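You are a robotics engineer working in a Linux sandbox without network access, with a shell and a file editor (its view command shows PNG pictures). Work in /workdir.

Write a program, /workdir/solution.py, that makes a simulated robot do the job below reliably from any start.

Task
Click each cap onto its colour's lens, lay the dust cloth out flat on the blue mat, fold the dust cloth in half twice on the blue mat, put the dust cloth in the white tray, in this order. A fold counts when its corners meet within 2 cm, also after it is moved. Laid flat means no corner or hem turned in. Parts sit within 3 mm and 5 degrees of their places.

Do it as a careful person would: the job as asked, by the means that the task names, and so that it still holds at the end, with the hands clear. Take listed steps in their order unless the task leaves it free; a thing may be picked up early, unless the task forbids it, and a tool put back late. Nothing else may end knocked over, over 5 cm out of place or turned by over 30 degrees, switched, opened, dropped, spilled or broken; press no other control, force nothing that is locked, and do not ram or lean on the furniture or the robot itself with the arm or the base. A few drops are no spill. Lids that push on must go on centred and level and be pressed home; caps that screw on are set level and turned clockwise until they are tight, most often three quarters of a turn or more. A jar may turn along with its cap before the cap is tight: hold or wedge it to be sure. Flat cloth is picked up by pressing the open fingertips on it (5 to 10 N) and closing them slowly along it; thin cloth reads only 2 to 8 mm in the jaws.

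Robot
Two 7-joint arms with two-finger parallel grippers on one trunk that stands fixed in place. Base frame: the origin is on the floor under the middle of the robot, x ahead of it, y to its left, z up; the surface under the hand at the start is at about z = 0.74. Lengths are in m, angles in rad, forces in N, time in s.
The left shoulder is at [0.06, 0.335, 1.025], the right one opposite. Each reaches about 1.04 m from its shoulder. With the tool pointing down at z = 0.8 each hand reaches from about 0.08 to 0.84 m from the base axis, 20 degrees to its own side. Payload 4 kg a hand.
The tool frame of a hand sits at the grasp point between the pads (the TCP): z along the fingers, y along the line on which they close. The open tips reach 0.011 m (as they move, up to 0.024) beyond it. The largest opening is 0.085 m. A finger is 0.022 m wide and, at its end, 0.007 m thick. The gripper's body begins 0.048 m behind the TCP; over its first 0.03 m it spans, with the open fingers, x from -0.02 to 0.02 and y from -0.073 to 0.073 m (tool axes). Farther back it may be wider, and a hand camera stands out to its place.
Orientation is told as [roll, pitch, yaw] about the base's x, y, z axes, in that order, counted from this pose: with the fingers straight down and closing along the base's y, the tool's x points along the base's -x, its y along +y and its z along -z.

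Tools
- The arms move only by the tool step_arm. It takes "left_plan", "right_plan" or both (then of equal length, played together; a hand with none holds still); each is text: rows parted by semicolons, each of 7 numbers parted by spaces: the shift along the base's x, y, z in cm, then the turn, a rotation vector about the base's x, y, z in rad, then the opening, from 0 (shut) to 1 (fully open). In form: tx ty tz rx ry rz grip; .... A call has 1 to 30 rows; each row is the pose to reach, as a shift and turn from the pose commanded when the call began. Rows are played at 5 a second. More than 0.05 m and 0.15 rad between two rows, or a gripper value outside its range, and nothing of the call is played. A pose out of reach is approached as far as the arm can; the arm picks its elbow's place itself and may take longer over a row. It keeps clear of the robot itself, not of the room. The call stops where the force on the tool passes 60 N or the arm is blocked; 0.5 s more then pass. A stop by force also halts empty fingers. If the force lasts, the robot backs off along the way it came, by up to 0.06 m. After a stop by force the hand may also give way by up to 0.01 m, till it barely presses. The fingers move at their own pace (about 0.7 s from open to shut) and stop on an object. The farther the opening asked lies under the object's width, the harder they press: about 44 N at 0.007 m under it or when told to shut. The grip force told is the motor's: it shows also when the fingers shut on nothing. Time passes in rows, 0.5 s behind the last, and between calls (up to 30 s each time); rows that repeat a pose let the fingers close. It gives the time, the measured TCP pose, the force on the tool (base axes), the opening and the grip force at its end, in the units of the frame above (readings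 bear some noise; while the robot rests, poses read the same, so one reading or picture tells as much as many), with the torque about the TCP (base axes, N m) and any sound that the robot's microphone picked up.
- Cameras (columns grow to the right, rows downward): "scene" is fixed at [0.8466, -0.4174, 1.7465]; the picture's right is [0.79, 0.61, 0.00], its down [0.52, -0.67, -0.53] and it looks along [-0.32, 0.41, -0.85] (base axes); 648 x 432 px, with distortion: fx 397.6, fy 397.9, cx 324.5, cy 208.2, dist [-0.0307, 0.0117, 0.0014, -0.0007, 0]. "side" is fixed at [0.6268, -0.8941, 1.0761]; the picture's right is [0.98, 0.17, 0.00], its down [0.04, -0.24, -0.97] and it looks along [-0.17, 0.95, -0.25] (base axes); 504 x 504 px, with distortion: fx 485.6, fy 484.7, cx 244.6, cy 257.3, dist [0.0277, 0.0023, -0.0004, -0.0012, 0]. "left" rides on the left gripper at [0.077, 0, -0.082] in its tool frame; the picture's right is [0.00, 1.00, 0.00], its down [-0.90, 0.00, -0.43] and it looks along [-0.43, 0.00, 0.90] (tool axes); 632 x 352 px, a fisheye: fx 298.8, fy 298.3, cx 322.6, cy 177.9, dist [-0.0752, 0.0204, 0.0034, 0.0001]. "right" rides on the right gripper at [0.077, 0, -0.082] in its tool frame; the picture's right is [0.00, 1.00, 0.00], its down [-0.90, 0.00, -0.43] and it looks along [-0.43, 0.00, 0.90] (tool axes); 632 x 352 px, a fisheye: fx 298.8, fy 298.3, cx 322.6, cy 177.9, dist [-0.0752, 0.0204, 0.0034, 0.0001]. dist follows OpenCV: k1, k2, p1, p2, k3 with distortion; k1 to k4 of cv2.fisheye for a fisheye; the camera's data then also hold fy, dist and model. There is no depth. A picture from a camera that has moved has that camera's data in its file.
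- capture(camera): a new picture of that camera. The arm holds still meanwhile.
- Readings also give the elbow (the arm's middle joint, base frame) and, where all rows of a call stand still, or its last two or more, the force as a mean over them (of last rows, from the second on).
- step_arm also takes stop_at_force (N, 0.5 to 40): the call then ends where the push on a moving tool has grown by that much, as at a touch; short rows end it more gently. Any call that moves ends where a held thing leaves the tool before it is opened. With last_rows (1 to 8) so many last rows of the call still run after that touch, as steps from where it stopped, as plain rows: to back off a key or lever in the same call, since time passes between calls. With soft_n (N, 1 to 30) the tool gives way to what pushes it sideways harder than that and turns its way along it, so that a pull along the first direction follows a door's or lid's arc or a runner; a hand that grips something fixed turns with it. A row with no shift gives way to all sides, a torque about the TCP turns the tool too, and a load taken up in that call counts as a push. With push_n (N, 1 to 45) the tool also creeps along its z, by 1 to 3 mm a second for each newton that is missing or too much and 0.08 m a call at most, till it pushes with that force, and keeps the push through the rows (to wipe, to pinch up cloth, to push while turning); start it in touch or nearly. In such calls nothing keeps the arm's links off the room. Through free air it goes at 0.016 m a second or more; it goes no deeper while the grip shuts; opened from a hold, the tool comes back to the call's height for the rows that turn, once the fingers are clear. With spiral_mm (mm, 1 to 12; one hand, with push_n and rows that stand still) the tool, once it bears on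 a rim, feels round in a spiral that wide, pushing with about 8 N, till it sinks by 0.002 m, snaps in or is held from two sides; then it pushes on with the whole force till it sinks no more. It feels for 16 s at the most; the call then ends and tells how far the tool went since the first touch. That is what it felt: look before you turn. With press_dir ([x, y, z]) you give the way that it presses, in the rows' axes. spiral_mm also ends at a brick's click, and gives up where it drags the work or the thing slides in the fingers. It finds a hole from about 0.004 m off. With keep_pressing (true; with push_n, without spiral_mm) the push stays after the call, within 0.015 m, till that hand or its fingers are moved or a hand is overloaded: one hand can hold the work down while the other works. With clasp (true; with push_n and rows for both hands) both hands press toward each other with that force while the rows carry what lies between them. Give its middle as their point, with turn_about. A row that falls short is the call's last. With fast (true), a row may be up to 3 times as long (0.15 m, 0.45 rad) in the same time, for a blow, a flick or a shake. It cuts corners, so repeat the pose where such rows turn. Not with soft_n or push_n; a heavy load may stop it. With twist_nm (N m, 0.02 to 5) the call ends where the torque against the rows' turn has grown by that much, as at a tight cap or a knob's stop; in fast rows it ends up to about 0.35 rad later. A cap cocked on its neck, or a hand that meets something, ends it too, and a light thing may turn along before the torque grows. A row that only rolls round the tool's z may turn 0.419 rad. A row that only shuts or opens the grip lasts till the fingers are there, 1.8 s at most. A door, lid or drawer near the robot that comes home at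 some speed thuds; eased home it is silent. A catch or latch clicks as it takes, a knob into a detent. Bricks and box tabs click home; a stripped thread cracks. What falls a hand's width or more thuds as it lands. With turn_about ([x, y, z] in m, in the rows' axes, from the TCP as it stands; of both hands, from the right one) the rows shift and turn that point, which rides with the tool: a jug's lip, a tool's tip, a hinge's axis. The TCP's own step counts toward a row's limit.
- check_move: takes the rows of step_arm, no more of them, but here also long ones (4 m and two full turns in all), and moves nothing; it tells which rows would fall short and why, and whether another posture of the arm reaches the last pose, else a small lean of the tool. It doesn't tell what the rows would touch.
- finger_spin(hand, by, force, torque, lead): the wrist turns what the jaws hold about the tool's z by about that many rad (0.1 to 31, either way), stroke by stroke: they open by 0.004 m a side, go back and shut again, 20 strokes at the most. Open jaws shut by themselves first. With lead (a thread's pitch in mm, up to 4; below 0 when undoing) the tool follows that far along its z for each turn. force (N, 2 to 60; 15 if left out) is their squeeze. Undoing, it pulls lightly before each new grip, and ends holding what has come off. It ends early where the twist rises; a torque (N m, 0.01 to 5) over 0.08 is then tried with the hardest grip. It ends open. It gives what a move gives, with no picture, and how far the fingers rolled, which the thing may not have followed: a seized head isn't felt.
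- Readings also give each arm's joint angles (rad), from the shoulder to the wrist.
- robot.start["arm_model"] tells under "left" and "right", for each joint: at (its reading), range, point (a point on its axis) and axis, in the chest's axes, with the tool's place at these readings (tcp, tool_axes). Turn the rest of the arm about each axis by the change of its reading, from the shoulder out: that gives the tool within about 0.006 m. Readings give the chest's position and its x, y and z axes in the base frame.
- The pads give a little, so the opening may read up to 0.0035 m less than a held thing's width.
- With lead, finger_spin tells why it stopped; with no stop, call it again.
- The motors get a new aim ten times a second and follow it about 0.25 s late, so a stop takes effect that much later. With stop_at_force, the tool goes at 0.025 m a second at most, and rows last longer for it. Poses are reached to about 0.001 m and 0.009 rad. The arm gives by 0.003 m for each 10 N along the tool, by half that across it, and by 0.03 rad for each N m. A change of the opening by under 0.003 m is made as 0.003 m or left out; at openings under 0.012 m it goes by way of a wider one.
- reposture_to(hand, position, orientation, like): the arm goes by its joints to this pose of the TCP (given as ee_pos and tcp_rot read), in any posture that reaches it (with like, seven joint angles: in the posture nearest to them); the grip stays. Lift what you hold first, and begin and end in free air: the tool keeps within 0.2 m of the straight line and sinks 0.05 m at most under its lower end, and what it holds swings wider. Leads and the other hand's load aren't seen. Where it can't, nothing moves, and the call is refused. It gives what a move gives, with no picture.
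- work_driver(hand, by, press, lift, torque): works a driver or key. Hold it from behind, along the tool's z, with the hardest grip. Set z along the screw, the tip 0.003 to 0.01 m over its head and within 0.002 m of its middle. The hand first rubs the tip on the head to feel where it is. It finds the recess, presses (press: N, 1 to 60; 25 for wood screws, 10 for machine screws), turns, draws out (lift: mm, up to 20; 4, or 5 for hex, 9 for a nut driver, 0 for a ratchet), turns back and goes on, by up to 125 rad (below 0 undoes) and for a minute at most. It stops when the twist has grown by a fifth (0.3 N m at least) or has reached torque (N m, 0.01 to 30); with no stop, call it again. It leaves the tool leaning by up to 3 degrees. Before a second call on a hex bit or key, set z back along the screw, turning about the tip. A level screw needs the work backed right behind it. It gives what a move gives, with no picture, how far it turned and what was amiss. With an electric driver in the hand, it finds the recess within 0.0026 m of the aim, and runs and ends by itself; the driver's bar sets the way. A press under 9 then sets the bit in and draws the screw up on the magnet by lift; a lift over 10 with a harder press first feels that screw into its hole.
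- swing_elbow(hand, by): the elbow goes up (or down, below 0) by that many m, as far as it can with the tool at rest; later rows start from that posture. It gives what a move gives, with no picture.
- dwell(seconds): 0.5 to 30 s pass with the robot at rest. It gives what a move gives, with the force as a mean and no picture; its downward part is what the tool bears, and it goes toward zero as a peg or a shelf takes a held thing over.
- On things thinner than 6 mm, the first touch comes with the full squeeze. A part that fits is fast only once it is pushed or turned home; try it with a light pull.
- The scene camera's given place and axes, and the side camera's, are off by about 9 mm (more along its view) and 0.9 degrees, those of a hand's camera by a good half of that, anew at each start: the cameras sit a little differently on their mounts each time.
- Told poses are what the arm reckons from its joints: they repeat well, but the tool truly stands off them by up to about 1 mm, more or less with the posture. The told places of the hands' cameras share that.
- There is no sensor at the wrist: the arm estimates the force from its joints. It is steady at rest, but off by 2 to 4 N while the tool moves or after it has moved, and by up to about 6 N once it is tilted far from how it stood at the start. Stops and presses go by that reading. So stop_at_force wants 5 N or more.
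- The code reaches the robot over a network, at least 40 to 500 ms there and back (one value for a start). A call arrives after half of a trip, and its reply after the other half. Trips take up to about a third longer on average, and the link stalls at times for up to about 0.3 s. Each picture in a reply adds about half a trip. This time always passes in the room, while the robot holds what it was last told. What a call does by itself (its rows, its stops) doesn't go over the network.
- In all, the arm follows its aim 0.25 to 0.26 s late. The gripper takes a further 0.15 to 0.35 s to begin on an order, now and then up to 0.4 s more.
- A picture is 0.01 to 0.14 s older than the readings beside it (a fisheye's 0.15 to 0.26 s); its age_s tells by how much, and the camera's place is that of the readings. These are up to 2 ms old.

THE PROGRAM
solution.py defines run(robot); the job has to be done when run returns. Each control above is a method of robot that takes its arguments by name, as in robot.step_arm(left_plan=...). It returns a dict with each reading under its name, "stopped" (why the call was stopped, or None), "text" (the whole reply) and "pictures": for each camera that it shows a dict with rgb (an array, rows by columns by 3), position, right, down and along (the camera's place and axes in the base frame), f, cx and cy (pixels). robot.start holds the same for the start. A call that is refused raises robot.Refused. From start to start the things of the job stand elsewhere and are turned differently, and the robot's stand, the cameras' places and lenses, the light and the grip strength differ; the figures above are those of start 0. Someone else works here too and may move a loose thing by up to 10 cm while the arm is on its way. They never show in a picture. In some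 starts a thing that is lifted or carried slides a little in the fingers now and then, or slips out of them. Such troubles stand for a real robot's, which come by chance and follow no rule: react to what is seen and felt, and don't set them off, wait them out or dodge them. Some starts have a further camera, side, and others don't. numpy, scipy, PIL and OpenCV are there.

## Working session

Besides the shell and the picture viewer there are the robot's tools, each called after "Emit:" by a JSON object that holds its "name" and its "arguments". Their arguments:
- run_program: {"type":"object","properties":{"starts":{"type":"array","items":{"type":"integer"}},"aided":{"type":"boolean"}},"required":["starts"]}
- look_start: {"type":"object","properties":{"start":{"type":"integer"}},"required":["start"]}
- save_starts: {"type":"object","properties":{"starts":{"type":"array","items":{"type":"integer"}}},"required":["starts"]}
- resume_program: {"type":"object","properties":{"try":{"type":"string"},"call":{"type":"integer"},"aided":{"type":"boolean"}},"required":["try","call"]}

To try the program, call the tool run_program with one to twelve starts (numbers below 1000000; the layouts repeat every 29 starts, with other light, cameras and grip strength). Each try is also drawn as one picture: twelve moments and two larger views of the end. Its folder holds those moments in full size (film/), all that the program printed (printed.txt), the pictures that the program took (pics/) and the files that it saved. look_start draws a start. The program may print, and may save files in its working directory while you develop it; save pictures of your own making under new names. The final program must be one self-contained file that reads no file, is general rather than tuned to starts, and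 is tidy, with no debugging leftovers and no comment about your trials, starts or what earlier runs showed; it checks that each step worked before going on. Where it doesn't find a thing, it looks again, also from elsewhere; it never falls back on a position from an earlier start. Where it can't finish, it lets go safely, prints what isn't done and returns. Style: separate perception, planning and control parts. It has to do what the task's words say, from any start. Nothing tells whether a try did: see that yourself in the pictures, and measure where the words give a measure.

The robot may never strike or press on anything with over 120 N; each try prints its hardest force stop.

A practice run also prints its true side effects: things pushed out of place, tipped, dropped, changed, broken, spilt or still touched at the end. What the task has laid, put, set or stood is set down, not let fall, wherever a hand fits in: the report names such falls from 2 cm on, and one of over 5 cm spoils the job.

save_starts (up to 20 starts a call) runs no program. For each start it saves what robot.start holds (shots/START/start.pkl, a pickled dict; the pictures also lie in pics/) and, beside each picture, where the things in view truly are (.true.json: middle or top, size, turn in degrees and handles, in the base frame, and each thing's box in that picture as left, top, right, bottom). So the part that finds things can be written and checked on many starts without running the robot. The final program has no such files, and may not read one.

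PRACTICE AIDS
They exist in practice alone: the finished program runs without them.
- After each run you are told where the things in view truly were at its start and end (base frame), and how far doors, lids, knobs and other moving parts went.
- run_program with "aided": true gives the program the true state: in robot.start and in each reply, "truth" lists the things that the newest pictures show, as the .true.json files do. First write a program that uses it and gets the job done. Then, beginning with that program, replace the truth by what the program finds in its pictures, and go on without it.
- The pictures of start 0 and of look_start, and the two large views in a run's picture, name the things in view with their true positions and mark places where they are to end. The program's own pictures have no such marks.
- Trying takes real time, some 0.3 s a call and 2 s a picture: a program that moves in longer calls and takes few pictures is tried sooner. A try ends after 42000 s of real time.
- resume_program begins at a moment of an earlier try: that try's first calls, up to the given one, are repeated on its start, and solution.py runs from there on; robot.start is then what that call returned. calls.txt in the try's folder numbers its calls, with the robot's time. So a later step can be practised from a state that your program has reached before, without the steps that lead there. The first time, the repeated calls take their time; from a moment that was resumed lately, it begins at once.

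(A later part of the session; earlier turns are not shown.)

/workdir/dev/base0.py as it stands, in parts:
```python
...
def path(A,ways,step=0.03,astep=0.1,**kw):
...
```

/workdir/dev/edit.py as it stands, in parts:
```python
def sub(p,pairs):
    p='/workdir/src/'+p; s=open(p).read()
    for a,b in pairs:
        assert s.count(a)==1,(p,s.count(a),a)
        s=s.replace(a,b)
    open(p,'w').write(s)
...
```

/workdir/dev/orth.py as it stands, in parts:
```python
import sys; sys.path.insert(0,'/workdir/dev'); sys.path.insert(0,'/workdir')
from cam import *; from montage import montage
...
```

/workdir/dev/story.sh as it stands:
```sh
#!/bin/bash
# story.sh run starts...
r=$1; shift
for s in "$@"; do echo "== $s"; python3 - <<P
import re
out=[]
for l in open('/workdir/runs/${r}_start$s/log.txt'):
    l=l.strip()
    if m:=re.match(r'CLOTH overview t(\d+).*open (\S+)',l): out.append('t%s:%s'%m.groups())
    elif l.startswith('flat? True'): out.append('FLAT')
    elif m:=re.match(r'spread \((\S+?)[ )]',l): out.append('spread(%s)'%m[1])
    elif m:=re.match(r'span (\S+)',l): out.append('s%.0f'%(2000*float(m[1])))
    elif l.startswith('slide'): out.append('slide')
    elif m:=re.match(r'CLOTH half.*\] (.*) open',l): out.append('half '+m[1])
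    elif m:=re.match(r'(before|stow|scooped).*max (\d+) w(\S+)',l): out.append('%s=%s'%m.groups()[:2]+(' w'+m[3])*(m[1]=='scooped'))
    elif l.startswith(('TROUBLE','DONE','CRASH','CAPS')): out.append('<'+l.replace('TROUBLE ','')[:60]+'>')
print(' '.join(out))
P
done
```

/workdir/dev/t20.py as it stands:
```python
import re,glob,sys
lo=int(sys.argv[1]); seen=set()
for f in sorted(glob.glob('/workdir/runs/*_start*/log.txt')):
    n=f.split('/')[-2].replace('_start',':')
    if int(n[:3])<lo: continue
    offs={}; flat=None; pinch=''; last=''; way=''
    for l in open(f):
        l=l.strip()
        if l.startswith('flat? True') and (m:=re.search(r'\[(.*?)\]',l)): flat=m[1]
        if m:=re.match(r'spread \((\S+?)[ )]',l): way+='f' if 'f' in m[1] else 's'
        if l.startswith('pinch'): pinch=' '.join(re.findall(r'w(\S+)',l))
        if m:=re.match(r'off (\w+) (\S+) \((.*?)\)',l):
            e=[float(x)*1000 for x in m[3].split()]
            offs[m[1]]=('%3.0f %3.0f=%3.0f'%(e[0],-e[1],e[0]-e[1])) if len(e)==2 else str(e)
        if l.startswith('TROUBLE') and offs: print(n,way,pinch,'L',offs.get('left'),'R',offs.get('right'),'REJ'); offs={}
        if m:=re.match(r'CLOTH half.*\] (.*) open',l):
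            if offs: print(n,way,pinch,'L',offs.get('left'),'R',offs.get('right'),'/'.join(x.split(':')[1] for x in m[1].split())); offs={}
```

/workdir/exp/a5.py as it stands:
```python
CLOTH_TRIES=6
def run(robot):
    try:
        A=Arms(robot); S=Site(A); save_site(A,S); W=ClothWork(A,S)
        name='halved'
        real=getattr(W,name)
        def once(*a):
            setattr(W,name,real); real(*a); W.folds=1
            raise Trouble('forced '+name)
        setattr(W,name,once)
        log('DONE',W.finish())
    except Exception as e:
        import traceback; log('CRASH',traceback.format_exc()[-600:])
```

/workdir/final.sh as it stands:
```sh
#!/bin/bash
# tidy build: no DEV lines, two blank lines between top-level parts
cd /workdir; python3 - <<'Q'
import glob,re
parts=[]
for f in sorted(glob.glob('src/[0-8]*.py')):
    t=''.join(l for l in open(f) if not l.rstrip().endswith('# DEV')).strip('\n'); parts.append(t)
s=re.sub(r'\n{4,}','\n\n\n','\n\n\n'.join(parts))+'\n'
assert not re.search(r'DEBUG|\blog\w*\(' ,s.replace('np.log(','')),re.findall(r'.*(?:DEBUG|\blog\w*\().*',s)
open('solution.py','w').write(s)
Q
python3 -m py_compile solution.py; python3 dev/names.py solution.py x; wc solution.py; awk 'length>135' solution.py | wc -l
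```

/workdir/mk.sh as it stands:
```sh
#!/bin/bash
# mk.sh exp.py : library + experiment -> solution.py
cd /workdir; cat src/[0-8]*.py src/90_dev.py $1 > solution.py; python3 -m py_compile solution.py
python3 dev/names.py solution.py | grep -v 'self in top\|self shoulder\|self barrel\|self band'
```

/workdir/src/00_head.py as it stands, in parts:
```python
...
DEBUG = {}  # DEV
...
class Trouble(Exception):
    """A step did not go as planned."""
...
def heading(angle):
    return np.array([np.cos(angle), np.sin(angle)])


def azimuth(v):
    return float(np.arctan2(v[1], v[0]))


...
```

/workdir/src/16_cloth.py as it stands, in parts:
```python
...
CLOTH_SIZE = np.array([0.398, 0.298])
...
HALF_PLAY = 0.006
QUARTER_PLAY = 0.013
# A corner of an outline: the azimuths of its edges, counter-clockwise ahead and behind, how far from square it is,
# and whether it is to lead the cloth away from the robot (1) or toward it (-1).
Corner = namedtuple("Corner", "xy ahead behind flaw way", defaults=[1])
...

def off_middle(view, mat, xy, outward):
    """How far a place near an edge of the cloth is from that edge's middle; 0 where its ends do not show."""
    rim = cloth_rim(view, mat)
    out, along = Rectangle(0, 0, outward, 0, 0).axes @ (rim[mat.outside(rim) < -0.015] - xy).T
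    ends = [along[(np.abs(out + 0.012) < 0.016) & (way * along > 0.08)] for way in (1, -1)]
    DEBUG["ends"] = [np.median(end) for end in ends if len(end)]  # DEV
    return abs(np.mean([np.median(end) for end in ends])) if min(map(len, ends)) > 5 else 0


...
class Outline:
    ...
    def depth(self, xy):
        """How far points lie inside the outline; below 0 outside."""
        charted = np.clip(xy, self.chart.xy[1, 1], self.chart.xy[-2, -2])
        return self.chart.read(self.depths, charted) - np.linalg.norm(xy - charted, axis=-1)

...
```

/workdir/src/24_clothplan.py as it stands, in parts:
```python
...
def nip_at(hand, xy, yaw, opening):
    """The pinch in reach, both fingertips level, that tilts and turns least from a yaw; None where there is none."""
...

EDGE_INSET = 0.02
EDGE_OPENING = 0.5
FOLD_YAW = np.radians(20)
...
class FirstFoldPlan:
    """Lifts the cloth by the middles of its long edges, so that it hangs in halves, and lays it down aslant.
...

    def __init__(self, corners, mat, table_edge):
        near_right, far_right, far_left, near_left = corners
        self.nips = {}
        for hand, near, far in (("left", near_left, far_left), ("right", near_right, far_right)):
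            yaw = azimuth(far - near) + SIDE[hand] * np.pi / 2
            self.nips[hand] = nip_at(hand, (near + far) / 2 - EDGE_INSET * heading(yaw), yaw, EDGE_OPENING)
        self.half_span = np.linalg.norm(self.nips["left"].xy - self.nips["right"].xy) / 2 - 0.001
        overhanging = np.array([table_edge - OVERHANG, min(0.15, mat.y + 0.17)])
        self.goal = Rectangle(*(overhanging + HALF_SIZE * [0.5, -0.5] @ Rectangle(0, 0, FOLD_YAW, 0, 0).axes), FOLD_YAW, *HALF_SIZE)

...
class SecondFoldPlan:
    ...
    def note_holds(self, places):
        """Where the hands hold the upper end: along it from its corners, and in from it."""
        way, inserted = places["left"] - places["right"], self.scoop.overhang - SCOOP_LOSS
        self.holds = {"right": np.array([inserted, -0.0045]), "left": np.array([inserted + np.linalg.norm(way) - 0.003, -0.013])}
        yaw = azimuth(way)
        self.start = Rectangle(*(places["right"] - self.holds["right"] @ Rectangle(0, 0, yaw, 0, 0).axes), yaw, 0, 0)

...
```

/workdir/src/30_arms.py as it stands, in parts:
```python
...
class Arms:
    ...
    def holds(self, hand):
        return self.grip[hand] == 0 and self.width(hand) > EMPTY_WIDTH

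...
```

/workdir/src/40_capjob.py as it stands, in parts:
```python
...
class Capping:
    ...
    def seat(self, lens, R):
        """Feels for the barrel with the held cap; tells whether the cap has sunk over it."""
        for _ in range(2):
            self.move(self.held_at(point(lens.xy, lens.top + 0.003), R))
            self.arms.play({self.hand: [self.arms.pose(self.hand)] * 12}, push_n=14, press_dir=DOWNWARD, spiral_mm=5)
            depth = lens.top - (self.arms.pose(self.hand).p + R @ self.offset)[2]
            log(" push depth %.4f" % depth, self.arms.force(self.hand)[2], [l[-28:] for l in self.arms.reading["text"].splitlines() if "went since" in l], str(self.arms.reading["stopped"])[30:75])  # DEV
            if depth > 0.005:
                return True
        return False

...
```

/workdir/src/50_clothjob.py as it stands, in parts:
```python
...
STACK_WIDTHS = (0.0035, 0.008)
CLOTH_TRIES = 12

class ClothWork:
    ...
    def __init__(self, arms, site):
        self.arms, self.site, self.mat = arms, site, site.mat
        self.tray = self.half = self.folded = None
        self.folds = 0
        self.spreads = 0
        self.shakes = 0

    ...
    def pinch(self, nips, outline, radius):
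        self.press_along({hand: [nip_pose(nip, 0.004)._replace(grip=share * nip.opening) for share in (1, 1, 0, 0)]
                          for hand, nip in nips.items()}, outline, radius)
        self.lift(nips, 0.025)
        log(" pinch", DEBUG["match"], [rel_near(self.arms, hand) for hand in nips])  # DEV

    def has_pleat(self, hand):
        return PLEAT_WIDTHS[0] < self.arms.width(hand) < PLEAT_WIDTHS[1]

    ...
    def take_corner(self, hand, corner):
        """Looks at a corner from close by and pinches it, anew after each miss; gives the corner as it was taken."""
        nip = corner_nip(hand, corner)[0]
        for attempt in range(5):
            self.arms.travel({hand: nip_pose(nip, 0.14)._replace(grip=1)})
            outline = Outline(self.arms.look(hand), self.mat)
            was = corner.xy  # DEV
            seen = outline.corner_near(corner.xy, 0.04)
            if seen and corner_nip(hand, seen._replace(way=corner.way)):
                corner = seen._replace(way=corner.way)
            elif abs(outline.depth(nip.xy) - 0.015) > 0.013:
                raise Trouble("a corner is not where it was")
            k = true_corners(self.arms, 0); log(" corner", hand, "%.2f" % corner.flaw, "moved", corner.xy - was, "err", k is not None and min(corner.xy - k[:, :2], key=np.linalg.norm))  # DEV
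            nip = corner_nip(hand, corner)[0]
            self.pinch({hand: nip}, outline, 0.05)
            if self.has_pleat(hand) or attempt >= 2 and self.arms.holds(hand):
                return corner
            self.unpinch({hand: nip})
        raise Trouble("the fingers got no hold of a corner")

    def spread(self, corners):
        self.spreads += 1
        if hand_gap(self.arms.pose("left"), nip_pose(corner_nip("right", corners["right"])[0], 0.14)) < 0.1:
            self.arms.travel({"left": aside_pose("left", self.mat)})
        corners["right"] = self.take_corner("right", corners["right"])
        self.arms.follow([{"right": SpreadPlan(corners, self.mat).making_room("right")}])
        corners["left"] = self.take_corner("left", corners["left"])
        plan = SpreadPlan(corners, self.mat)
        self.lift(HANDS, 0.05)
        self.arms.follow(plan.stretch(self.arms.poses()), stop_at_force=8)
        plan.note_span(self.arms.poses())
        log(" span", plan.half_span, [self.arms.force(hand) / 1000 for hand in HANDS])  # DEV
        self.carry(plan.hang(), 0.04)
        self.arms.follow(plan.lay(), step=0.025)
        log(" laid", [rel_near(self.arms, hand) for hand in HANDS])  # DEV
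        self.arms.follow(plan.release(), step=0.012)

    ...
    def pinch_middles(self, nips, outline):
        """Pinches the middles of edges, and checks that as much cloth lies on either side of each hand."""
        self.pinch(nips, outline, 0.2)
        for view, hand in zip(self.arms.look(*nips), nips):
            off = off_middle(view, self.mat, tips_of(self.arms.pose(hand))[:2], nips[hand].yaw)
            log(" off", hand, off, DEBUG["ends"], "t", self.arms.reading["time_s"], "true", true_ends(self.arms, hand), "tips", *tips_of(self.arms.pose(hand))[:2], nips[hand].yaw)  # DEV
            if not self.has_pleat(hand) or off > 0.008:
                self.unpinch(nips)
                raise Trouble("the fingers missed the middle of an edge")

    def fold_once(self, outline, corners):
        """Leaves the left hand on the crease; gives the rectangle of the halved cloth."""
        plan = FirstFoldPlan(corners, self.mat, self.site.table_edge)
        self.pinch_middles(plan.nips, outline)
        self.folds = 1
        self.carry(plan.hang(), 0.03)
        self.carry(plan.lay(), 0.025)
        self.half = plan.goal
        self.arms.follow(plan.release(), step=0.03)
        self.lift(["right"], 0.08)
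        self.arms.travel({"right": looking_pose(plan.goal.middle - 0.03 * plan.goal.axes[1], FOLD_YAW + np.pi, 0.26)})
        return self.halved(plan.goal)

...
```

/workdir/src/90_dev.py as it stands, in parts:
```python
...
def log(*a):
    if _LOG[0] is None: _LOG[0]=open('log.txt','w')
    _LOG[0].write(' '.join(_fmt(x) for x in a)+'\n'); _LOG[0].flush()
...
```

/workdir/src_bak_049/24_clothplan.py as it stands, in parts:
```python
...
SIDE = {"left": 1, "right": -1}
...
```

```bash
cd /workdir && cp -r src src_bak_178 && cat dev/edit.py && cat > /tmp/e.py <<'E'
import sys; sys.path.insert(0,'/workdir/dev')
from edit import *
sub('16_cloth.py',[('''def off_middle(view, mat, xy, outward):
    """How far a place near an edge of the cloth is from that edge's middle; 0 where its ends do not show."""
''','''def evenly_pleated(view, mat, xy, outward):
    """Whether a pinch on a long edge has gathered just one pleat, and that at the middle, as far as the cloth's ends show."""
'''),
('''    ends = [along[(np.abs(out + 0.012) < 0.016) & (way * along > 0.08)] for way in (1, -1)]
    DEBUG["ends"] = [np.median(end) for end in ends if len(end)]  # DEV
    return abs(np.mean([np.median(end) for end in ends])) if min(map(len, ends)) > 5 else 0
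''','''    ends = [along[(np.abs(out + 0.035) < 0.02) & (way * along > 0.08)] for way in (1, -1)]
    DEBUG["ends"] = [np.median(end) for end in ends if len(end)]  # DEV
    if min(map(len, ends)) <= 5:
        return True
    reaches = [abs(np.median(end)) for end in ends]
    return np.ptp(reaches) < 0.016 and sum(reaches) > CLOTH_SIZE[0] - MOST_GATHERED
'''),
('QUARTER_PLAY = 0.013\n','QUARTER_PLAY = 0.013\nMOST_GATHERED = 0.056\n')])
sub('24_clothplan.py',[('EDGE_INSET = 0.02\n','EDGE_INSET = 0.018\n'),
('''    def __init__(self, corners, mat, table_edge):
        near_right''','''    def __init__(self, outline, corners, mat, table_edge):
        near_right'''),
('''            yaw = azimuth(far - near) + SIDE[hand] * np.pi / 2
            self.nips[hand] = nip_at(hand, (near + far) / 2 - EDGE_INSET * heading(yaw), yaw, EDGE_OPENING)
''','''            middle, yaw = (near + far) / 2, azimuth(far - near) + SIDE[hand] * np.pi / 2
            self.nips[hand] = nip_at(hand, middle + (outline.depth(middle) - EDGE_INSET) * heading(yaw), yaw, EDGE_OPENING)
'''),
('np.linalg.norm(way) - 0.003, -0.013])','np.linalg.norm(way) - 0.003, -0.0055])')])
sub('50_clothjob.py',[('CLOTH_TRIES = 12','CLOTH_TRIES = 16'),
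('FirstFoldPlan(corners, self.mat','FirstFoldPlan(outline, corners, self.mat'),
('''            off = off_middle(view,''','''            even = evenly_pleated(view,'''),
('log(" off", hand, off,','log(" off", hand, even,'),
('if not self.has_pleat(hand) or off > 0.008:','if not (even and self.has_pleat(hand)):'),
('''        self.pinch({hand: nip}, outline, 0.05)
        if not self.arms.holds(hand):
            raise Trouble("the fingers closed on nothing")
''','''        for _ in range(2):
            self.pinch({hand: nip}, outline, 0.05)
            if self.arms.holds(hand):
                return
        raise Trouble("the fingers closed on nothing")
'''),
('''                raise Trouble("a corner is not where it was")''','''                self.spreads += 1
                raise Trouble("a corner is not where it was")''')])
E
python3 /tmp/e.py; sed -i 's/CLOTH_TRIES=6/CLOTH_TRIES=5/' exp/a5.py; ./mk.sh exp/a5.py; grep -n "def read" -A6 src/12_table.py
```

```text
def sub(p,pairs):
    p='/workdir/src/'+p; s=open(p).read()
    for a,b in pairs:
        assert s.count(a)==1,(p,s.count(a),a)
        s=s.replace(a,b)
    open(p,'w').write(s)
def swap(p,first,until,new):
    """replace from the text `first` up to (not including) `until`"""
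    p='/workdir/src/'+p; s=open(p).read(); assert s.count(first)==1,(s.count(first),first)
    a=s.index(first); b=s.index(until,a+1) if until else len(s); open(p,'w').write(s[:a]+new+s[b:])
17:    def read(self, image, xy):
18-        cells = np.moveaxis((np.asarray(xy, float) - self.low) / self.cell, -1, 0)
19-        return ndimage.map_coordinates(image.astype(np.float32), cells.reshape(2, -1), order=1).reshape(cells.shape[1:])
20-
21-
22-def grown(mask, pixels):
23-    size = 2 * abs(pixels) + 1
```

Emit:
{"name": "run_program", "arguments": {"starts": [310,312,313,315,316,317,318,319], "aided": true}}

```text
start 310: the program ran to its end; ended at 407 s after 198 calls; force stops 0; side effects: none; picture: runs/187_start310/film.png
truly, at the start (base frame, m): purple lens cap middle [0.679, -0.394, 0.746], turned -60.0 degrees; red lens cap middle [0.584, -0.353, 0.746], turned -91.0 degrees; yellow lens cap middle [0.474, -0.479, 0.746], turned 30.0 degrees; green lens cap middle [0.746, -0.381, 0.746], turned 132.0 degrees; blue lens cap middle [0.493, -0.363, 0.746], turned -162.0 degrees; dust cloth middle [0.616, 0.021, 0.751], its own corners [[0.486, -0.178, 0.743], [0.635, -0.114, 0.743], [0.755, 0.211, 0.76], [0.618, 0.148, 0.743]], 39% lying open; blue mat top [0.675, 0.04, 0.742], turned -90.0 degrees; white tray top [0.613, 0.445, 0.744], turned -89.0 degrees; chamber cover middle [0.58, -0.52, 0.757], turned -90.0 degrees
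truly, at the end (base frame, m): purple lens cap middle [0.679, -0.394, 0.746], turned -60.0 degrees; red lens cap middle [0.584, -0.353, 0.746], turned -91.0 degrees; yellow lens cap middle [0.474, -0.479, 0.746], turned 30.0 degrees; green lens cap middle [0.746, -0.381, 0.746], turned 132.0 degrees; blue lens cap middle [0.493, -0.363, 0.746], turned -162.0 degrees; dust cloth middle [0.605, 0.438, 0.751], its own corners [[0.5, 0.494, 0.745], [0.506, 0.493, 0.75], [0.507, 0.51, 0.746], [0.498, 0.482, 0.747]], 27% lying open; blue mat top [0.675, 0.04, 0.742], turned -90.0 degrees; white tray top [0.613, 0.445, 0.744], turned -89.0 degrees; chamber cover middle [0.58, -0.52, 0.757], turned -90.0 degrees; white tray middle [0.613, 0.445, 0.755], turned -89.0 degrees; scrap tray middle [0.72, -0.52, 0.751], turned -90.0 degrees
cloth: forced halved

start 312: the program ran to its end; ended at 1501 s after 758 calls; force stops 0; side effects: none; picture: runs/187_start312/film.png
truly, at the start (base frame, m): purple lens cap middle [0.686, -0.349, 0.746], turned -92.0 degrees; red lens cap middle [0.636, -0.276, 0.746], turned 179.0 degrees; yellow lens cap middle [0.502, -0.295, 0.746], turned 2.0 degrees; green lens cap middle [0.758, -0.297, 0.746], turned -171.0 degrees; blue lens cap middle [0.577, -0.314, 0.746], turned 171.0 degrees; dust cloth middle [0.655, 0.071, 0.751], its own corners [[0.531, -0.133, 0.743], [0.678, -0.063, 0.743], [0.788, 0.265, 0.762], [0.653, 0.198, 0.743]], 39% lying open; blue mat top [0.675, 0.09, 0.742], turned -90.0 degrees; white tray top [0.582, 0.48, 0.744], turned -90.0 degrees; chamber cover middle [0.58, -0.47, 0.757], turned -90.0 degrees; white tray middle [0.582, 0.48, 0.755], turned -90.0 degrees; scrap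 tray middle [0.72, -0.47, 0.751], turned -90.0 degrees
truly, at the end (base frame, m): purple lens cap middle [0.686, -0.349, 0.746], turned -92.0 degrees; red lens cap middle [0.636, -0.276, 0.746], turned 179.0 degrees; yellow lens cap middle [0.502, -0.295, 0.746], turned 2.0 degrees; green lens cap middle [0.758, -0.297, 0.746], turned -171.0 degrees; blue lens cap middle [0.577, -0.314, 0.746], turned 171.0 degrees; dust cloth middle [0.657, 0.117, 0.754], its own corners [[0.62, 0.031, 0.743], [0.542, -0.074, 0.744], [0.634, 0.124, 0.748], [0.77, 0.275, 0.743]], 49% lying open; blue mat top [0.675, 0.09, 0.742], turned -90.0 degrees; white tray top [0.582, 0.48, 0.744], turned -90.0 degrees; chamber cover middle [0.58, -0.47, 0.757], turned -90.0 degrees; white tray middle [0.582, 0.48, 0.755], turned -90.0 degrees; scrap tray middle [0.72, -0.47, 0.751], turned -90.0 degrees
cloth: forced halved
cloth: a corner is not where it was
cloth: a corner is not where it was
cloth: the fingers got no hold of a corner
cloth: it does not lie flat

start 313: the program ran to its end; ended at 812 s after 431 calls; force stops 0; side effects: none; picture: runs/187_start313/film.png
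truly, at the start (base frame, m): purple lens cap middle [0.77, -0.499, 0.746], turned 80.0 degrees; red lens cap middle [0.753, -0.433, 0.746], turned 13.0 degrees; yellow lens cap middle [0.481, -0.471, 0.746], turned -97.0 degrees; green lens cap middle [0.671, -0.453, 0.746], turned 61.0 degrees; blue lens cap middle [0.569, -0.453, 0.746], turned -61.0 degrees; dust cloth middle [0.667, -0.033, 0.751], its own corners [[0.587, -0.256, 0.743], [0.718, -0.159, 0.743], [0.754, 0.185, 0.762], [0.638, 0.092, 0.743]], 38% lying open; blue mat top [0.675, -0.06, 0.742], turned -90.0 degrees; white tray top [0.698, 0.343, 0.744], turned -88.0 degrees; chamber cover middle [0.58, -0.62, 0.757], turned -90.0 degrees
truly, at the end (base frame, m): purple lens cap middle [0.77, -0.499, 0.746], turned 80.0 degrees; red lens cap middle [0.753, -0.433, 0.746], turned 13.0 degrees; yellow lens cap middle [0.481, -0.471, 0.746], turned -97.0 degrees; green lens cap middle [0.671, -0.453, 0.746], turned 61.0 degrees; blue lens cap middle [0.569, -0.453, 0.746], turned -61.0 degrees; dust cloth middle [0.68, -0.026, 0.745], its own corners [[0.825, -0.21, 0.748], [0.886, 0.082, 0.743], [0.518, 0.132, 0.743], [0.518, -0.161, 0.744]], 89% lying open; blue mat top [0.675, -0.06, 0.742], turned -90.0 degrees; white tray top [0.698, 0.343, 0.744], turned -88.0 degrees; chamber cover middle [0.58, -0.62, 0.757], turned -90.0 degrees; white tray middle [0.698, 0.343, 0.755], turned -88.0 degrees; scrap tray middle [0.72, -0.62, 0.751], turned -90.0 degrees
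cloth: forced halved
cloth: the hands would meet
cloth: the first fold is askew
cloth: a corner is not where it was
cloth: the fingers missed the middle of an edge

start 315: the program ran to its end; ended at 513 s after 276 calls; force stops 0; side effects: none; picture: runs/187_start315/film.png
truly, at the start (base frame, m): purple lens cap middle [0.623, -0.453, 0.746], turned 176.0 degrees; red lens cap middle [0.569, -0.445, 0.746], turned 24.0 degrees; yellow lens cap middle [0.502, -0.459, 0.746], turned -93.0 degrees; green lens cap middle [0.691, -0.459, 0.746], turned -123.0 degrees; blue lens cap middle [0.493, -0.573, 0.746], turned -101.0 degrees; dust cloth middle [0.714, -0.074, 0.751], its own corners [[0.606, -0.287, 0.743], [0.75, -0.205, 0.743], [0.829, 0.131, 0.761], [0.701, 0.053, 0.743]], 39% lying open; blue mat top [0.675, -0.06, 0.742], turned -90.0 degrees; white tray top [0.684, 0.352, 0.744], turned -89.0 degrees; chamber cover middle [0.58, -0.62, 0.757], turned -90.0 degrees; scrap tray middle [0.72, -0.62, 0.751], turned -90.0 degrees
truly, at the end (base frame, m): purple lens cap middle [0.623, -0.453, 0.746], turned 176.0 degrees; red lens cap middle [0.569, -0.445, 0.746], turned 24.0 degrees; yellow lens cap middle [0.502, -0.459, 0.746], turned -93.0 degrees; green lens cap middle [0.691, -0.459, 0.746], turned -123.0 degrees; blue lens cap middle [0.493, -0.573, 0.746], turned -101.0 degrees; dust cloth middle [0.675, 0.353, 0.748], its own corners [[0.567, 0.416, 0.748], [0.571, 0.409, 0.752], [0.575, 0.405, 0.752], [0.578, 0.415, 0.745]], 26% lying open; blue mat top [0.675, -0.06, 0.742], turned -90.0 degrees; white tray top [0.684, 0.352, 0.744], turned -89.0 degrees; white tray middle [0.684, 0.352, 0.755], turned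 -89.0 degrees; chamber cover middle [0.58, -0.62, 0.757], turned -90.0 degrees; scrap tray middle [0.72, -0.62, 0.751], turned -90.0 degrees
cloth: forced halved
cloth: the first fold is askew

start 316: the program ran to its end; ended at 406 s after 219 calls; force stops 0; side effects: none; picture: runs/187_start316/film.png
truly, at the start (base frame, m): purple lens cap middle [0.732, -0.282, 0.746], turned 120.0 degrees; red lens cap middle [0.648, -0.287, 0.746], turned -174.0 degrees; yellow lens cap middle [0.447, -0.266, 0.746], turned -52.0 degrees; green lens cap middle [0.497, -0.421, 0.746], turned 167.0 degrees; blue lens cap middle [0.566, -0.297, 0.746], turned -166.0 degrees; dust cloth middle [0.639, 0.078, 0.751], its own corners [[0.485, -0.102, 0.743], [0.642, -0.056, 0.743], [0.8, 0.25, 0.761], [0.658, 0.205, 0.743]], 39% lying open; blue mat top [0.675, 0.09, 0.742], turned -90.0 degrees; white tray top [0.68, 0.485, 0.744], turned -87.0 degrees; chamber cover middle [0.58, -0.47, 0.757], turned -90.0 degrees; scrap tray middle [0.72, -0.47, 0.751], turned -90.0 degrees
truly, at the end (base frame, m): purple lens cap middle [0.732, -0.282, 0.746], turned 120.0 degrees; red lens cap middle [0.648, -0.287, 0.746], turned -174.0 degrees; yellow lens cap middle [0.447, -0.266, 0.746], turned -52.0 degrees; green lens cap middle [0.497, -0.421, 0.746], turned 167.0 degrees; blue lens cap middle [0.566, -0.297, 0.746], turned -166.0 degrees; dust cloth middle [0.672, 0.479, 0.755], its own corners [[0.57, 0.531, 0.745], [0.57, 0.523, 0.753], [0.568, 0.533, 0.748], [0.576, 0.525, 0.747]], 25% lying open; blue mat top [0.675, 0.09, 0.742], turned -90.0 degrees; white tray top [0.68, 0.485, 0.744], turned -87.0 degrees; chamber cover middle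 [0.58, -0.47, 0.757], turned -90.0 degrees; white tray middle [0.68, 0.485, 0.755], turned -87.0 degrees; scrap tray middle [0.72, -0.47, 0.751], turned -90.0 degrees
cloth: forced halved

start 317: the program ran to its end; ended at 1188 s after 653 calls; force stops 0; side effects: none; picture: runs/187_start317/film.png
truly, at the start (base frame, m): purple lens cap middle [0.71, -0.295, 0.746], turned 78.0 degrees; red lens cap middle [0.644, -0.343, 0.746], turned -46.0 degrees; yellow lens cap middle [0.477, -0.295, 0.746], turned 17.0 degrees; green lens cap middle [0.766, -0.296, 0.746], turned -117.0 degrees; blue lens cap middle [0.505, -0.397, 0.746], turned -24.0 degrees; dust cloth middle [0.619, 0.116, 0.751], its own corners [[0.493, -0.085, 0.743], [0.639, -0.018, 0.743], [0.752, 0.31, 0.761], [0.619, 0.244, 0.743]], 39% lying open; blue mat top [0.675, 0.09, 0.742], turned -90.0 degrees; white tray top [0.662, 0.487, 0.744], turned -97.0 degrees; chamber cover middle [0.58, -0.47, 0.757], turned -90.0 degrees
truly, at the end (base frame, m): purple lens cap middle [0.71, -0.295, 0.746], turned 78.0 degrees; red lens cap middle [0.644, -0.343, 0.746], turned -46.0 degrees; yellow lens cap middle [0.477, -0.295, 0.746], turned 17.0 degrees; green lens cap middle [0.766, -0.296, 0.746], turned -117.0 degrees; blue lens cap middle [0.505, -0.397, 0.746], turned -24.0 degrees; dust cloth middle [0.689, 0.128, 0.758], its own corners [[0.801, 0.194, 0.743], [0.743, 0.175, 0.743], [0.522, 0.097, 0.749], [0.603, 0.105, 0.743]], 34% lying open; blue mat top [0.675, 0.09, 0.742], turned -90.0 degrees; white tray top [0.662, 0.487, 0.744], turned -97.0 degrees; chamber cover middle [0.58, -0.47, 0.757], turned -90.0 degrees; white tray middle [0.662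, 0.487, 0.755], turned -97.0 degrees; scrap tray middle [0.72, -0.47, 0.751], turned -90.0 degrees
cloth: forced halved
cloth: it has left the fingers
cloth: the hands would meet
cloth: the hands would meet
cloth: it has been moved

start 318: the program ran to its end; ended at 392 s after 207 calls; force stops 0; side effects: none; picture: runs/187_start318/film.png
truly, at the start (base frame, m): purple lens cap middle [0.635, -0.489, 0.746], turned -63.0 degrees; red lens cap middle [0.568, -0.475, 0.746], turned -62.0 degrees; yellow lens cap middle [0.488, -0.599, 0.746], turned -70.0 degrees; green lens cap middle [0.743, -0.475, 0.746], turned -71.0 degrees; blue lens cap middle [0.467, -0.454, 0.746], turned -40.0 degrees; dust cloth middle [0.683, -0.044, 0.751], its own corners [[0.55, -0.241, 0.743], [0.7, -0.178, 0.743], [0.824, 0.144, 0.762], [0.687, 0.083, 0.743]], 38% lying open; blue mat top [0.675, -0.06, 0.742], turned -90.0 degrees; white tray top [0.69, 0.333, 0.744], turned -93.0 degrees; chamber cover middle [0.58, -0.62, 0.757], turned -90.0 degrees; scrap tray middle [0.72, -0.62, 0.751], turned -90.0 degrees
truly, at the end (base frame, m): purple lens cap middle [0.635, -0.489, 0.746], turned -63.0 degrees; red lens cap middle [0.568, -0.475, 0.746], turned -62.0 degrees; yellow lens cap middle [0.488, -0.599, 0.746], turned -70.0 degrees; green lens cap middle [0.743, -0.475, 0.746], turned -71.0 degrees; blue lens cap middle [0.467, -0.454, 0.746], turned -40.0 degrees; dust cloth middle [0.684, 0.328, 0.752], its own corners [[0.595, 0.397, 0.748], [0.591, 0.386, 0.75], [0.587, 0.401, 0.748], [0.586, 0.386, 0.745]], 28% lying open; blue mat top [0.675, -0.06, 0.742], turned -90.0 degrees; white tray top [0.69, 0.333, 0.744], turned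 -93.0 degrees; white tray middle [0.69, 0.333, 0.755], turned -93.0 degrees; chamber cover middle [0.58, -0.62, 0.757], turned -90.0 degrees; scrap tray middle [0.72, -0.62, 0.751], turned -90.0 degrees
cloth: forced halved

start 319: the program ran to its end; ended at 449 s after 250 calls; force stops 0; side effects: none; picture: runs/187_start319/film.png
truly, at the start (base frame, m): purple lens cap middle [0.678, -0.304, 0.746], turned -99.0 degrees; red lens cap middle [0.549, -0.31, 0.746], turned -93.0 degrees; yellow lens cap middle [0.474, -0.306, 0.746], turned -72.0 degrees; green lens cap middle [0.754, -0.298, 0.746], turned -80.0 degrees; blue lens cap middle [0.472, -0.378, 0.746], turned 99.0 degrees; dust cloth middle [0.632, 0.123, 0.751], its own corners [[0.472, -0.053, 0.743], [0.631, -0.012, 0.743], [0.796, 0.29, 0.761], [0.654, 0.249, 0.743]], 39% lying open; blue mat top [0.675, 0.09, 0.742], turned -90.0 degrees; white tray top [0.618, 0.49, 0.744], turned -83.0 degrees; chamber cover middle [0.58, -0.47, 0.757], turned -90.0 degrees
truly, at the end (base frame, m): purple lens cap middle [0.678, -0.304, 0.746], turned -99.0 degrees; red lens cap middle [0.549, -0.31, 0.746], turned -93.0 degrees; yellow lens cap middle [0.474, -0.306, 0.746], turned -72.0 degrees; green lens cap middle [0.754, -0.298, 0.746], turned -80.0 degrees; blue lens cap middle [0.472, -0.378, 0.746], turned 99.0 degrees; dust cloth middle [0.665, 0.045, 0.744], its own corners [[0.486, -0.113, 0.743], [0.479, 0.187, 0.743], [0.857, 0.183, 0.743], [0.823, -0.108, 0.743]], 91% lying open; blue mat top [0.675, 0.09, 0.742], turned -90.0 degrees; white tray top [0.618, 0.49, 0.744], turned -83.0 degrees; chamber cover middle [0.58, -0.47, 0.757], turned -90.0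 degrees; white tray middle [0.618, 0.49, 0.755], turned -83.0 degrees; scrap tray middle [0.72, -0.47, 0.751], turned -90.0 degrees
cloth: forced halved
cloth: the fingers missed the middle of an edge
cloth: the fingers missed the middle of an edge
cloth: the fingers missed the middle of an edge
cloth: the fingers missed the middle of an edge
```

```bash
cd /workdir; dev/story.sh 187 310 312 313 315 316 317 318 319 | cut -c1-700; python3 dev/t20.py 187
```

```text
== 310
t29:0.39 spread(2.30) s263 t89:1.00 slide t106:1.00 FLAT half 21:4 30:2 <forced halved> t162:0.53 t189:0.75 spread(1.77f) s264 t248:0.99 slide t266:1.00 FLAT half 21:17 30:12 t348:0.28 stow=28 before=28 scooped=31 w4.8 stow=29 <DONE ()>
== 312
t25:0.39 spread(2.37) s261 t87:1.00 slide t102:1.00 FLAT half 21:2 30:2 <forced halved> t155:0.52 t180:0.23 spread(3.84f) s266 t244:0.29 spread(2.20) s266 t305:0.33 t334:0.31 spread(3.17f) s262 t420:0.85 spread(2.85) s266 t479:0.74 t511:0.46 spread(3.05) s266 t592:0.71 t621:0.45 spread(3.02f) <a corner is not where it was> t663:0.45 spread(3.16f) s233 t759:0.49 spread(2.57) s198 t828:0.95 slide t842:0.99 slide t860:1.00 t891:0.47 spread(2.57f) s261 t955:0.84 spread(3.63f) <a corner is not where it was> t1000:0.86 t1030:0.35 spread(2.96f) <the fingers got no hold of a corner> t1162:0.36 spread(2.58f) s266 t1220:0.76 spread(2.66) s257 t1281:0.90 slide t1296:1.00 slide t1313:1.00 spread(1.86f) 
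== 313
t26:0.38 spread(2.52) s258 t83:0.99 slide t97:1.00 FLAT half 21:3 30:3 <forced halved> t149:0.53 t174:0.27 spread(3.52f) s266 t229:0.34 spread(1.78) s225 t279:0.61 spread(2.92f) s188 <the hands would meet> t361:0.37 spread(2.70) s265 t415:0.55 t444:0.41 spread(2.09) s267 t500:0.78 spread(2.87f) s265 t560:0.95 slide t578:1.00 FLAT half 21:33 30:30 <the first fold is askew> t632:0.54 t660:0.70 spread(1.51f) <a corner is not where it was> t710:0.70 spread(2.00f) s267 t763:0.97 slide t780:1.00 FLAT <the fingers missed the middle of an edge> <DONE (folding the cloth putting the cloth in the tray)>
== 315
t24:0.39 spread(2.57) s256 t77:0.98 slide t91:1.00 FLAT half 21:4 30:4 <forced halved> t141:0.53 t164:0.71 spread(1.95f) s266 t226:0.99 slide t242:1.00 FLAT half 21:20 30:6 <the first fold is askew> t290:0.53 t313:0.79 spread(1.91f) s266 t372:0.97 slide t388:1.00 FLAT half 21:3 30:10 t460:0.27 stow=12 before=12 scooped=15 w4.0 stow=14 <DONE ()>
== 316
t24:0.39 spread(2.44) s261 t82:0.99 slide t97:1.00 FLAT half 21:3 30:3 <forced halved> t149:0.53 t178:0.73 spread(1.80f) s264 t248:0.98 slide t264:1.00 slide t279:1.00 FLAT half 21:13 30:15 t352:0.27 stow=13 before=13 scooped=19 w4.3 stow=11 <DONE ()>
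== 317
t22:0.39 spread(2.45) s260 t75:1.00 slide t88:1.00 FLAT half 21:4 30:3 <forced halved> t138:0.53 t161:0.24 spread(3.97f) s169 t248:0.67 spread(3.29) s267 t364:0.79 t402:0.46 t432:0.34 t461:0.28 spread(2.84f) s267 <it has left the fingers> t531:0.42 t560:0.35 spread(3.63f) s266 t622:0.53 spread(1.78) s249 t708:0.88 t738:0.37 t771:0.42 t800:0.45 t831:0.42 spread(3.05f) s265 t889:0.39 spread(2.91) s210 t979:0.67 spread(3.09f) <the hands would meet> t1039:0.68 spread(3.17f) <the hands would meet> t1097:0.70 t1129:0.39 t1158:0.31 <it has been moved> <DONE (folding the cloth putting the cloth in the tray)>
== 318
t24:0.38 spread(2.37) s259 t84:1.00 slide t99:1.00 FLAT half 21:4 30:3 <forced halved> t149:0.52 t173:0.73 spread(2.03f) s266 t234:1.00 slide t251:1.00 slide t266:1.00 FLAT half 21:12 30:10 t337:0.28 stow=15 before=15 scooped=17 w4.8 stow=16 <DONE ()>
== 319
t24:0.39 spread(2.32) s262 t85:1.00 slide t100:1.00 FLAT half 21:2 30:4 <forced halved> t153:0.53 t176:0.72 spread(1.94f) s267 t233:1.00 slide t250:1.00 FLAT <the fingers missed the middle of an edge> t291:0.99 slide t306:1.00 FLAT <the fingers missed the middle of an edge> t344:0.92 slide t361:1.00 FLAT <the fingers missed the middle of an edge> t402:0.92 slide t417:1.00 FLAT <the fingers missed the middle of an edge> <DONE (folding the cloth putting the cloth in the tray)>
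187:310 s 2.9 2.4 L 178 174=352 R 173 178=351 4/2
187:310 sf 2.4 2.4 L 172 179=351 R 180 170=350 17/12
187:312 s 2.8 2.4 L 179 170=348 R 171 178=350 2/2
187:313 s 2.4 2.8 L 180 176=356 R 173 178=351 3/3
187:313 sfsfssf 2.0 2.8 L 179 169=348 R 177 172=349 33/30
187:313 sfsfssfff 2.4 2.0 L 184 174=357 R 140 187=328 REJ
187:315 s 2.4 2.8 L 174 171=345 R 173 176=350 4/4
187:315 sf 2.4 2.4 L 169 177=346 R 176 167=343 20/6
187:315 sff 2.8 2.4 L 175 172=347 R 175 177=352 3/10
187:316 s 2.8 2.4 L 183 171=354 R 171 179=350 3/3
187:316 sf 2.8 2.4 L 180 177=357 R 178 167=346 13/15
187:317 s 2.4 3.2 L 178 179=357 R 173 175=348 4/3
187:318 s 2.4 2.4 L 175 173=347 R 172 176=348 4/3
187:318 sf 2.4 2.4 L 175 179=355 R 180 169=349 12/10
187:319 s 2.9 2.3 L 179 178=357 R 170 175=345 2/4
187:319 sf 2.3 2.3 L 172 182=354 R 174 167=340 REJ
187:319 sf 2.9 2.3 L 173 182=356 R 173 155=328 REJ
187:319 sf 2.3 2.9 L 171 183=354 R 175 143=318 REJ
187:319 sf 2.3 2.3 L 174 182=356 R 174 160=334 REJ
```

```bash
cd /workdir && grep -E "released|^folded|  stow|^half" runs/187_start31[0568]/log.txt | sed 's/runs.187_start//; s/.log.txt//' | cut -c1-150; grep -E "released" runs/178_start*/log.txt runs/177_start*/log.txt | sed 's/runs.//; s/.log.txt//'
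```

```text
310:half [535 37 406 198 300] True ([-1.1 1.9] [-1.3 -1.1 0.1 2.4 3.3] 494)
310:half [537 38 391 198 303] True ([-1.4 5.4] [-1.5 -0.9 0.1 3.4 5.0] 510)
310:  released [0.7 0.4] [0.7 0.4] [5.0 16.3] [-4.5 -10.5]
310:folded [518 -8.7 1598 205 151] area 1.079 True ([5.8 2.1] [-7.4 -3.3 0.1 3.9 8.2] 544)
310:   stow [0.0 0.0] [-15.9 4.3] [10.9 -5.2] max 28 w85.1
310:folded [604 437 70 197 155] area 1.028 True ([-1.9 5.9] [-9.9 -3.3 -0.0 5.4 7.4] 505)
310:   stow [6.0 -1.1] [7.3 15.8] [-2.3 -12.0] max 29 w85.1
315:half [539 6.0 371 199 303] True ([-0.4 4.7] [-2.0 -1.1 -0.0 2.0 2.5] 539)
315:half [544 0.7 436 197 305] False ([-2.5 6.7] [-3.4 -2.6 0.1 3.4 5.0] 539)
315:half [535 1.1 411 198 301] True ([-1.4 2.6] [-3.8 -1.9 0.0 1.4 2.5] 531)
315:  released [0.5 14.4] [2.1 8.5] [6.3 7.0] [11.9 10.6]
315:folded [524 -37 1482 199 150] area 1.046 True ([0.4 1.0] [-5.2 -3.4 -0.2 2.1 4.1] 585)
315:   stow [6.0 0.9] [8.1 4.9] [5.2 10.9] max 12 w84.8
315:folded [679 353 103 200 149] area 1.010 True ([0.6 0.1] [-3.0 -2.6 -0.1 2.3 3.8] 496)
315:   stow [3.9 -7.1] [7.8 -11.1] [11.0 -1.2] max 14 w85.2
316:half [532 39 403 198 301] True ([-0.8 2.9] [-1.9 -1.1 -0.1 1.6 2.2] 511)
316:half [536 36 425 197 304] True ([-1.7 6.0] [-9.6 -2.4 0.0 3.7 5.0] 538)
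316:  released [1.1 6.2] [1.2 0.2] [-1.1 11.2] [8.2 1.4]
316:folded [518 23 1586 199 150] area 1.036 True ([0.5 0.7] [-3.5 -2.2 -0.1 1.8 4.4] 597)
316:   stow [6.0 -0.3] [-5.1 -1.7] [5.4 6.7] max 13 w85.3
316:folded [675 479 146 200 145] area 0.985 True ([1.0 -4.1] [-4.8 -1.8 0.1 3.4 6.9] 517)
316:   stow [-0.4 -8.0] [-1.9 2.1] [5.7 -6.3] max 11 w84.8
318:half [538 -1.0 384 198 302] True ([-1.3 3.7] [-1.3 -1.0 0.1 2.3 3.5] 527)
318:half [536 -5.6 413 198 303] True ([-0.7 5.2] [-1.8 -1.1 0.0 2.2 3.2] 536)
318:  released [12.3 14.5] [7.8 4.7] [4.5 18.9] [4.8 4.9]
318:folded [519 -39 1587 199 152] area 1.040 True ([-0.2 3.1] [-3.7 -1.6 -0.1 1.7 4.5] 579)
318:   stow [10.2 -3.4] [-3.5 -8.2] [10.4 -6.4] max 15 w85.2
318:folded [688 328 24 198 153] area 1.033 True ([-1.3 4.2] [-4.6 -1.5 0.2 3.6 5.0] 508)
318:   stow [-3.4 -11.2] [-8.2 3.5] [-8.3 -11.5] max 16 w85.2
178_start311:  released [4.9 7.0] [1.9 3.0] [-1.2 15.9] [3.0 -0.0]
178_start312:  released [4.8 7.2] [4.1 -5.9] [1.2 12.9] [8.4 1.5]
178_start313:  released [3.7 11.3] [9.8 11.0] [10.3 6.0] [14.1 8.4]
178_start314:  released [4.1 5.4] [4.1 8.4] [-2.8 14.5] [1.1 3.5]
177_start300:  released [0.7 11.0] [-1.5 11.7] [0.2 6.9] [7.4 13.0]
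177_start301:  released [1.4 7.7] [-2.3 4.3] [-3.0 1.2] [3.5 6.9]
177_start302:  released [-3.4 9.6] [-5.5 10.3] [-3.1 7.6] [0.6 10.2]
177_start303:  released [-2.6 -0.3] [-2.4 7.7] [-0.1 4.9] [1.2 2.1]
177_start304:  released [-0.8 11.8] [-3.6 10.4] [-3.1 6.5] [3.1 13.4]
177_start305:  released [2.4 11.0] [1.7 8.9] [2.5 3.9] [7.9 14.9]
177_start306:  released [-0.8 8.5] [-7.3 4.4] [-3.5 -0.1] [3.7 12.2]
177_start307:  released [1.5 5.2] [-2.9 7.7] [-1.6 5.8] [6.3 6.7]
177_start308:  released [-1.3 8.8] [-5.1 7.3] [-3.7 4.4] [4.6 9.7]
177_start309:  released [-1.6 7.8] [-4.7 9.6] [-3.4 5.7] [2.3 9.1]
```

```bash
cd /workdir && sed -i 's/MOST_GATHERED = 0.056/MOST_GATHERED = 0.058/' src/16_cloth.py && ./final.sh; grep -c DEV solution.py; grep -n "DEBUG\|log(" solution.py | head; wc -l solution.py; cat dev/sum.py | head -30
```

```text
UNDEFINED self in top
ATTR? self shoulder 383
ATTR? self barrel_height 383
ATTR? self band 386
ATTR? self shoulder 386
ATTR? self barrel 387
ATTR? self shoulder 387
ATTR? self shoulder 386
ATTR? self band_height 386
unused ['__init__', 'run']
 2021 11249 96490 solution.py
2
0
647:    tint = np.log(2 * blue / (red + green))
2021 solution.py
import sys,re,glob
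for d in sorted(glob.glob(f'/workdir/runs/{sys.argv[1]}_start*')):
    t=open(d+'/log.txt').read(); g=lambda p: re.findall(p,t)
    print(d.split('start')[-1].rjust(3),'caps',*g(r'CAPS (.*)'),'| spreads',len(g(r'\nspread')),'slides',len(g(r' slide ')),'| half',*g(r'CLOTH half.*\] (\d\d:.*) open'),'| before',*g(r'before (.*) w'),'| end',*g(r'  stow (.*) w')[-1:],'|',*g(r'DONE (.*)'),*g(r'(CRASH)'))
    tr=g(r'TROUBLE (.*)')
    if tr: print('      ','; '.join(f'{x} x{tr.count(x)}' for x in dict.fromkeys(tr)))
```

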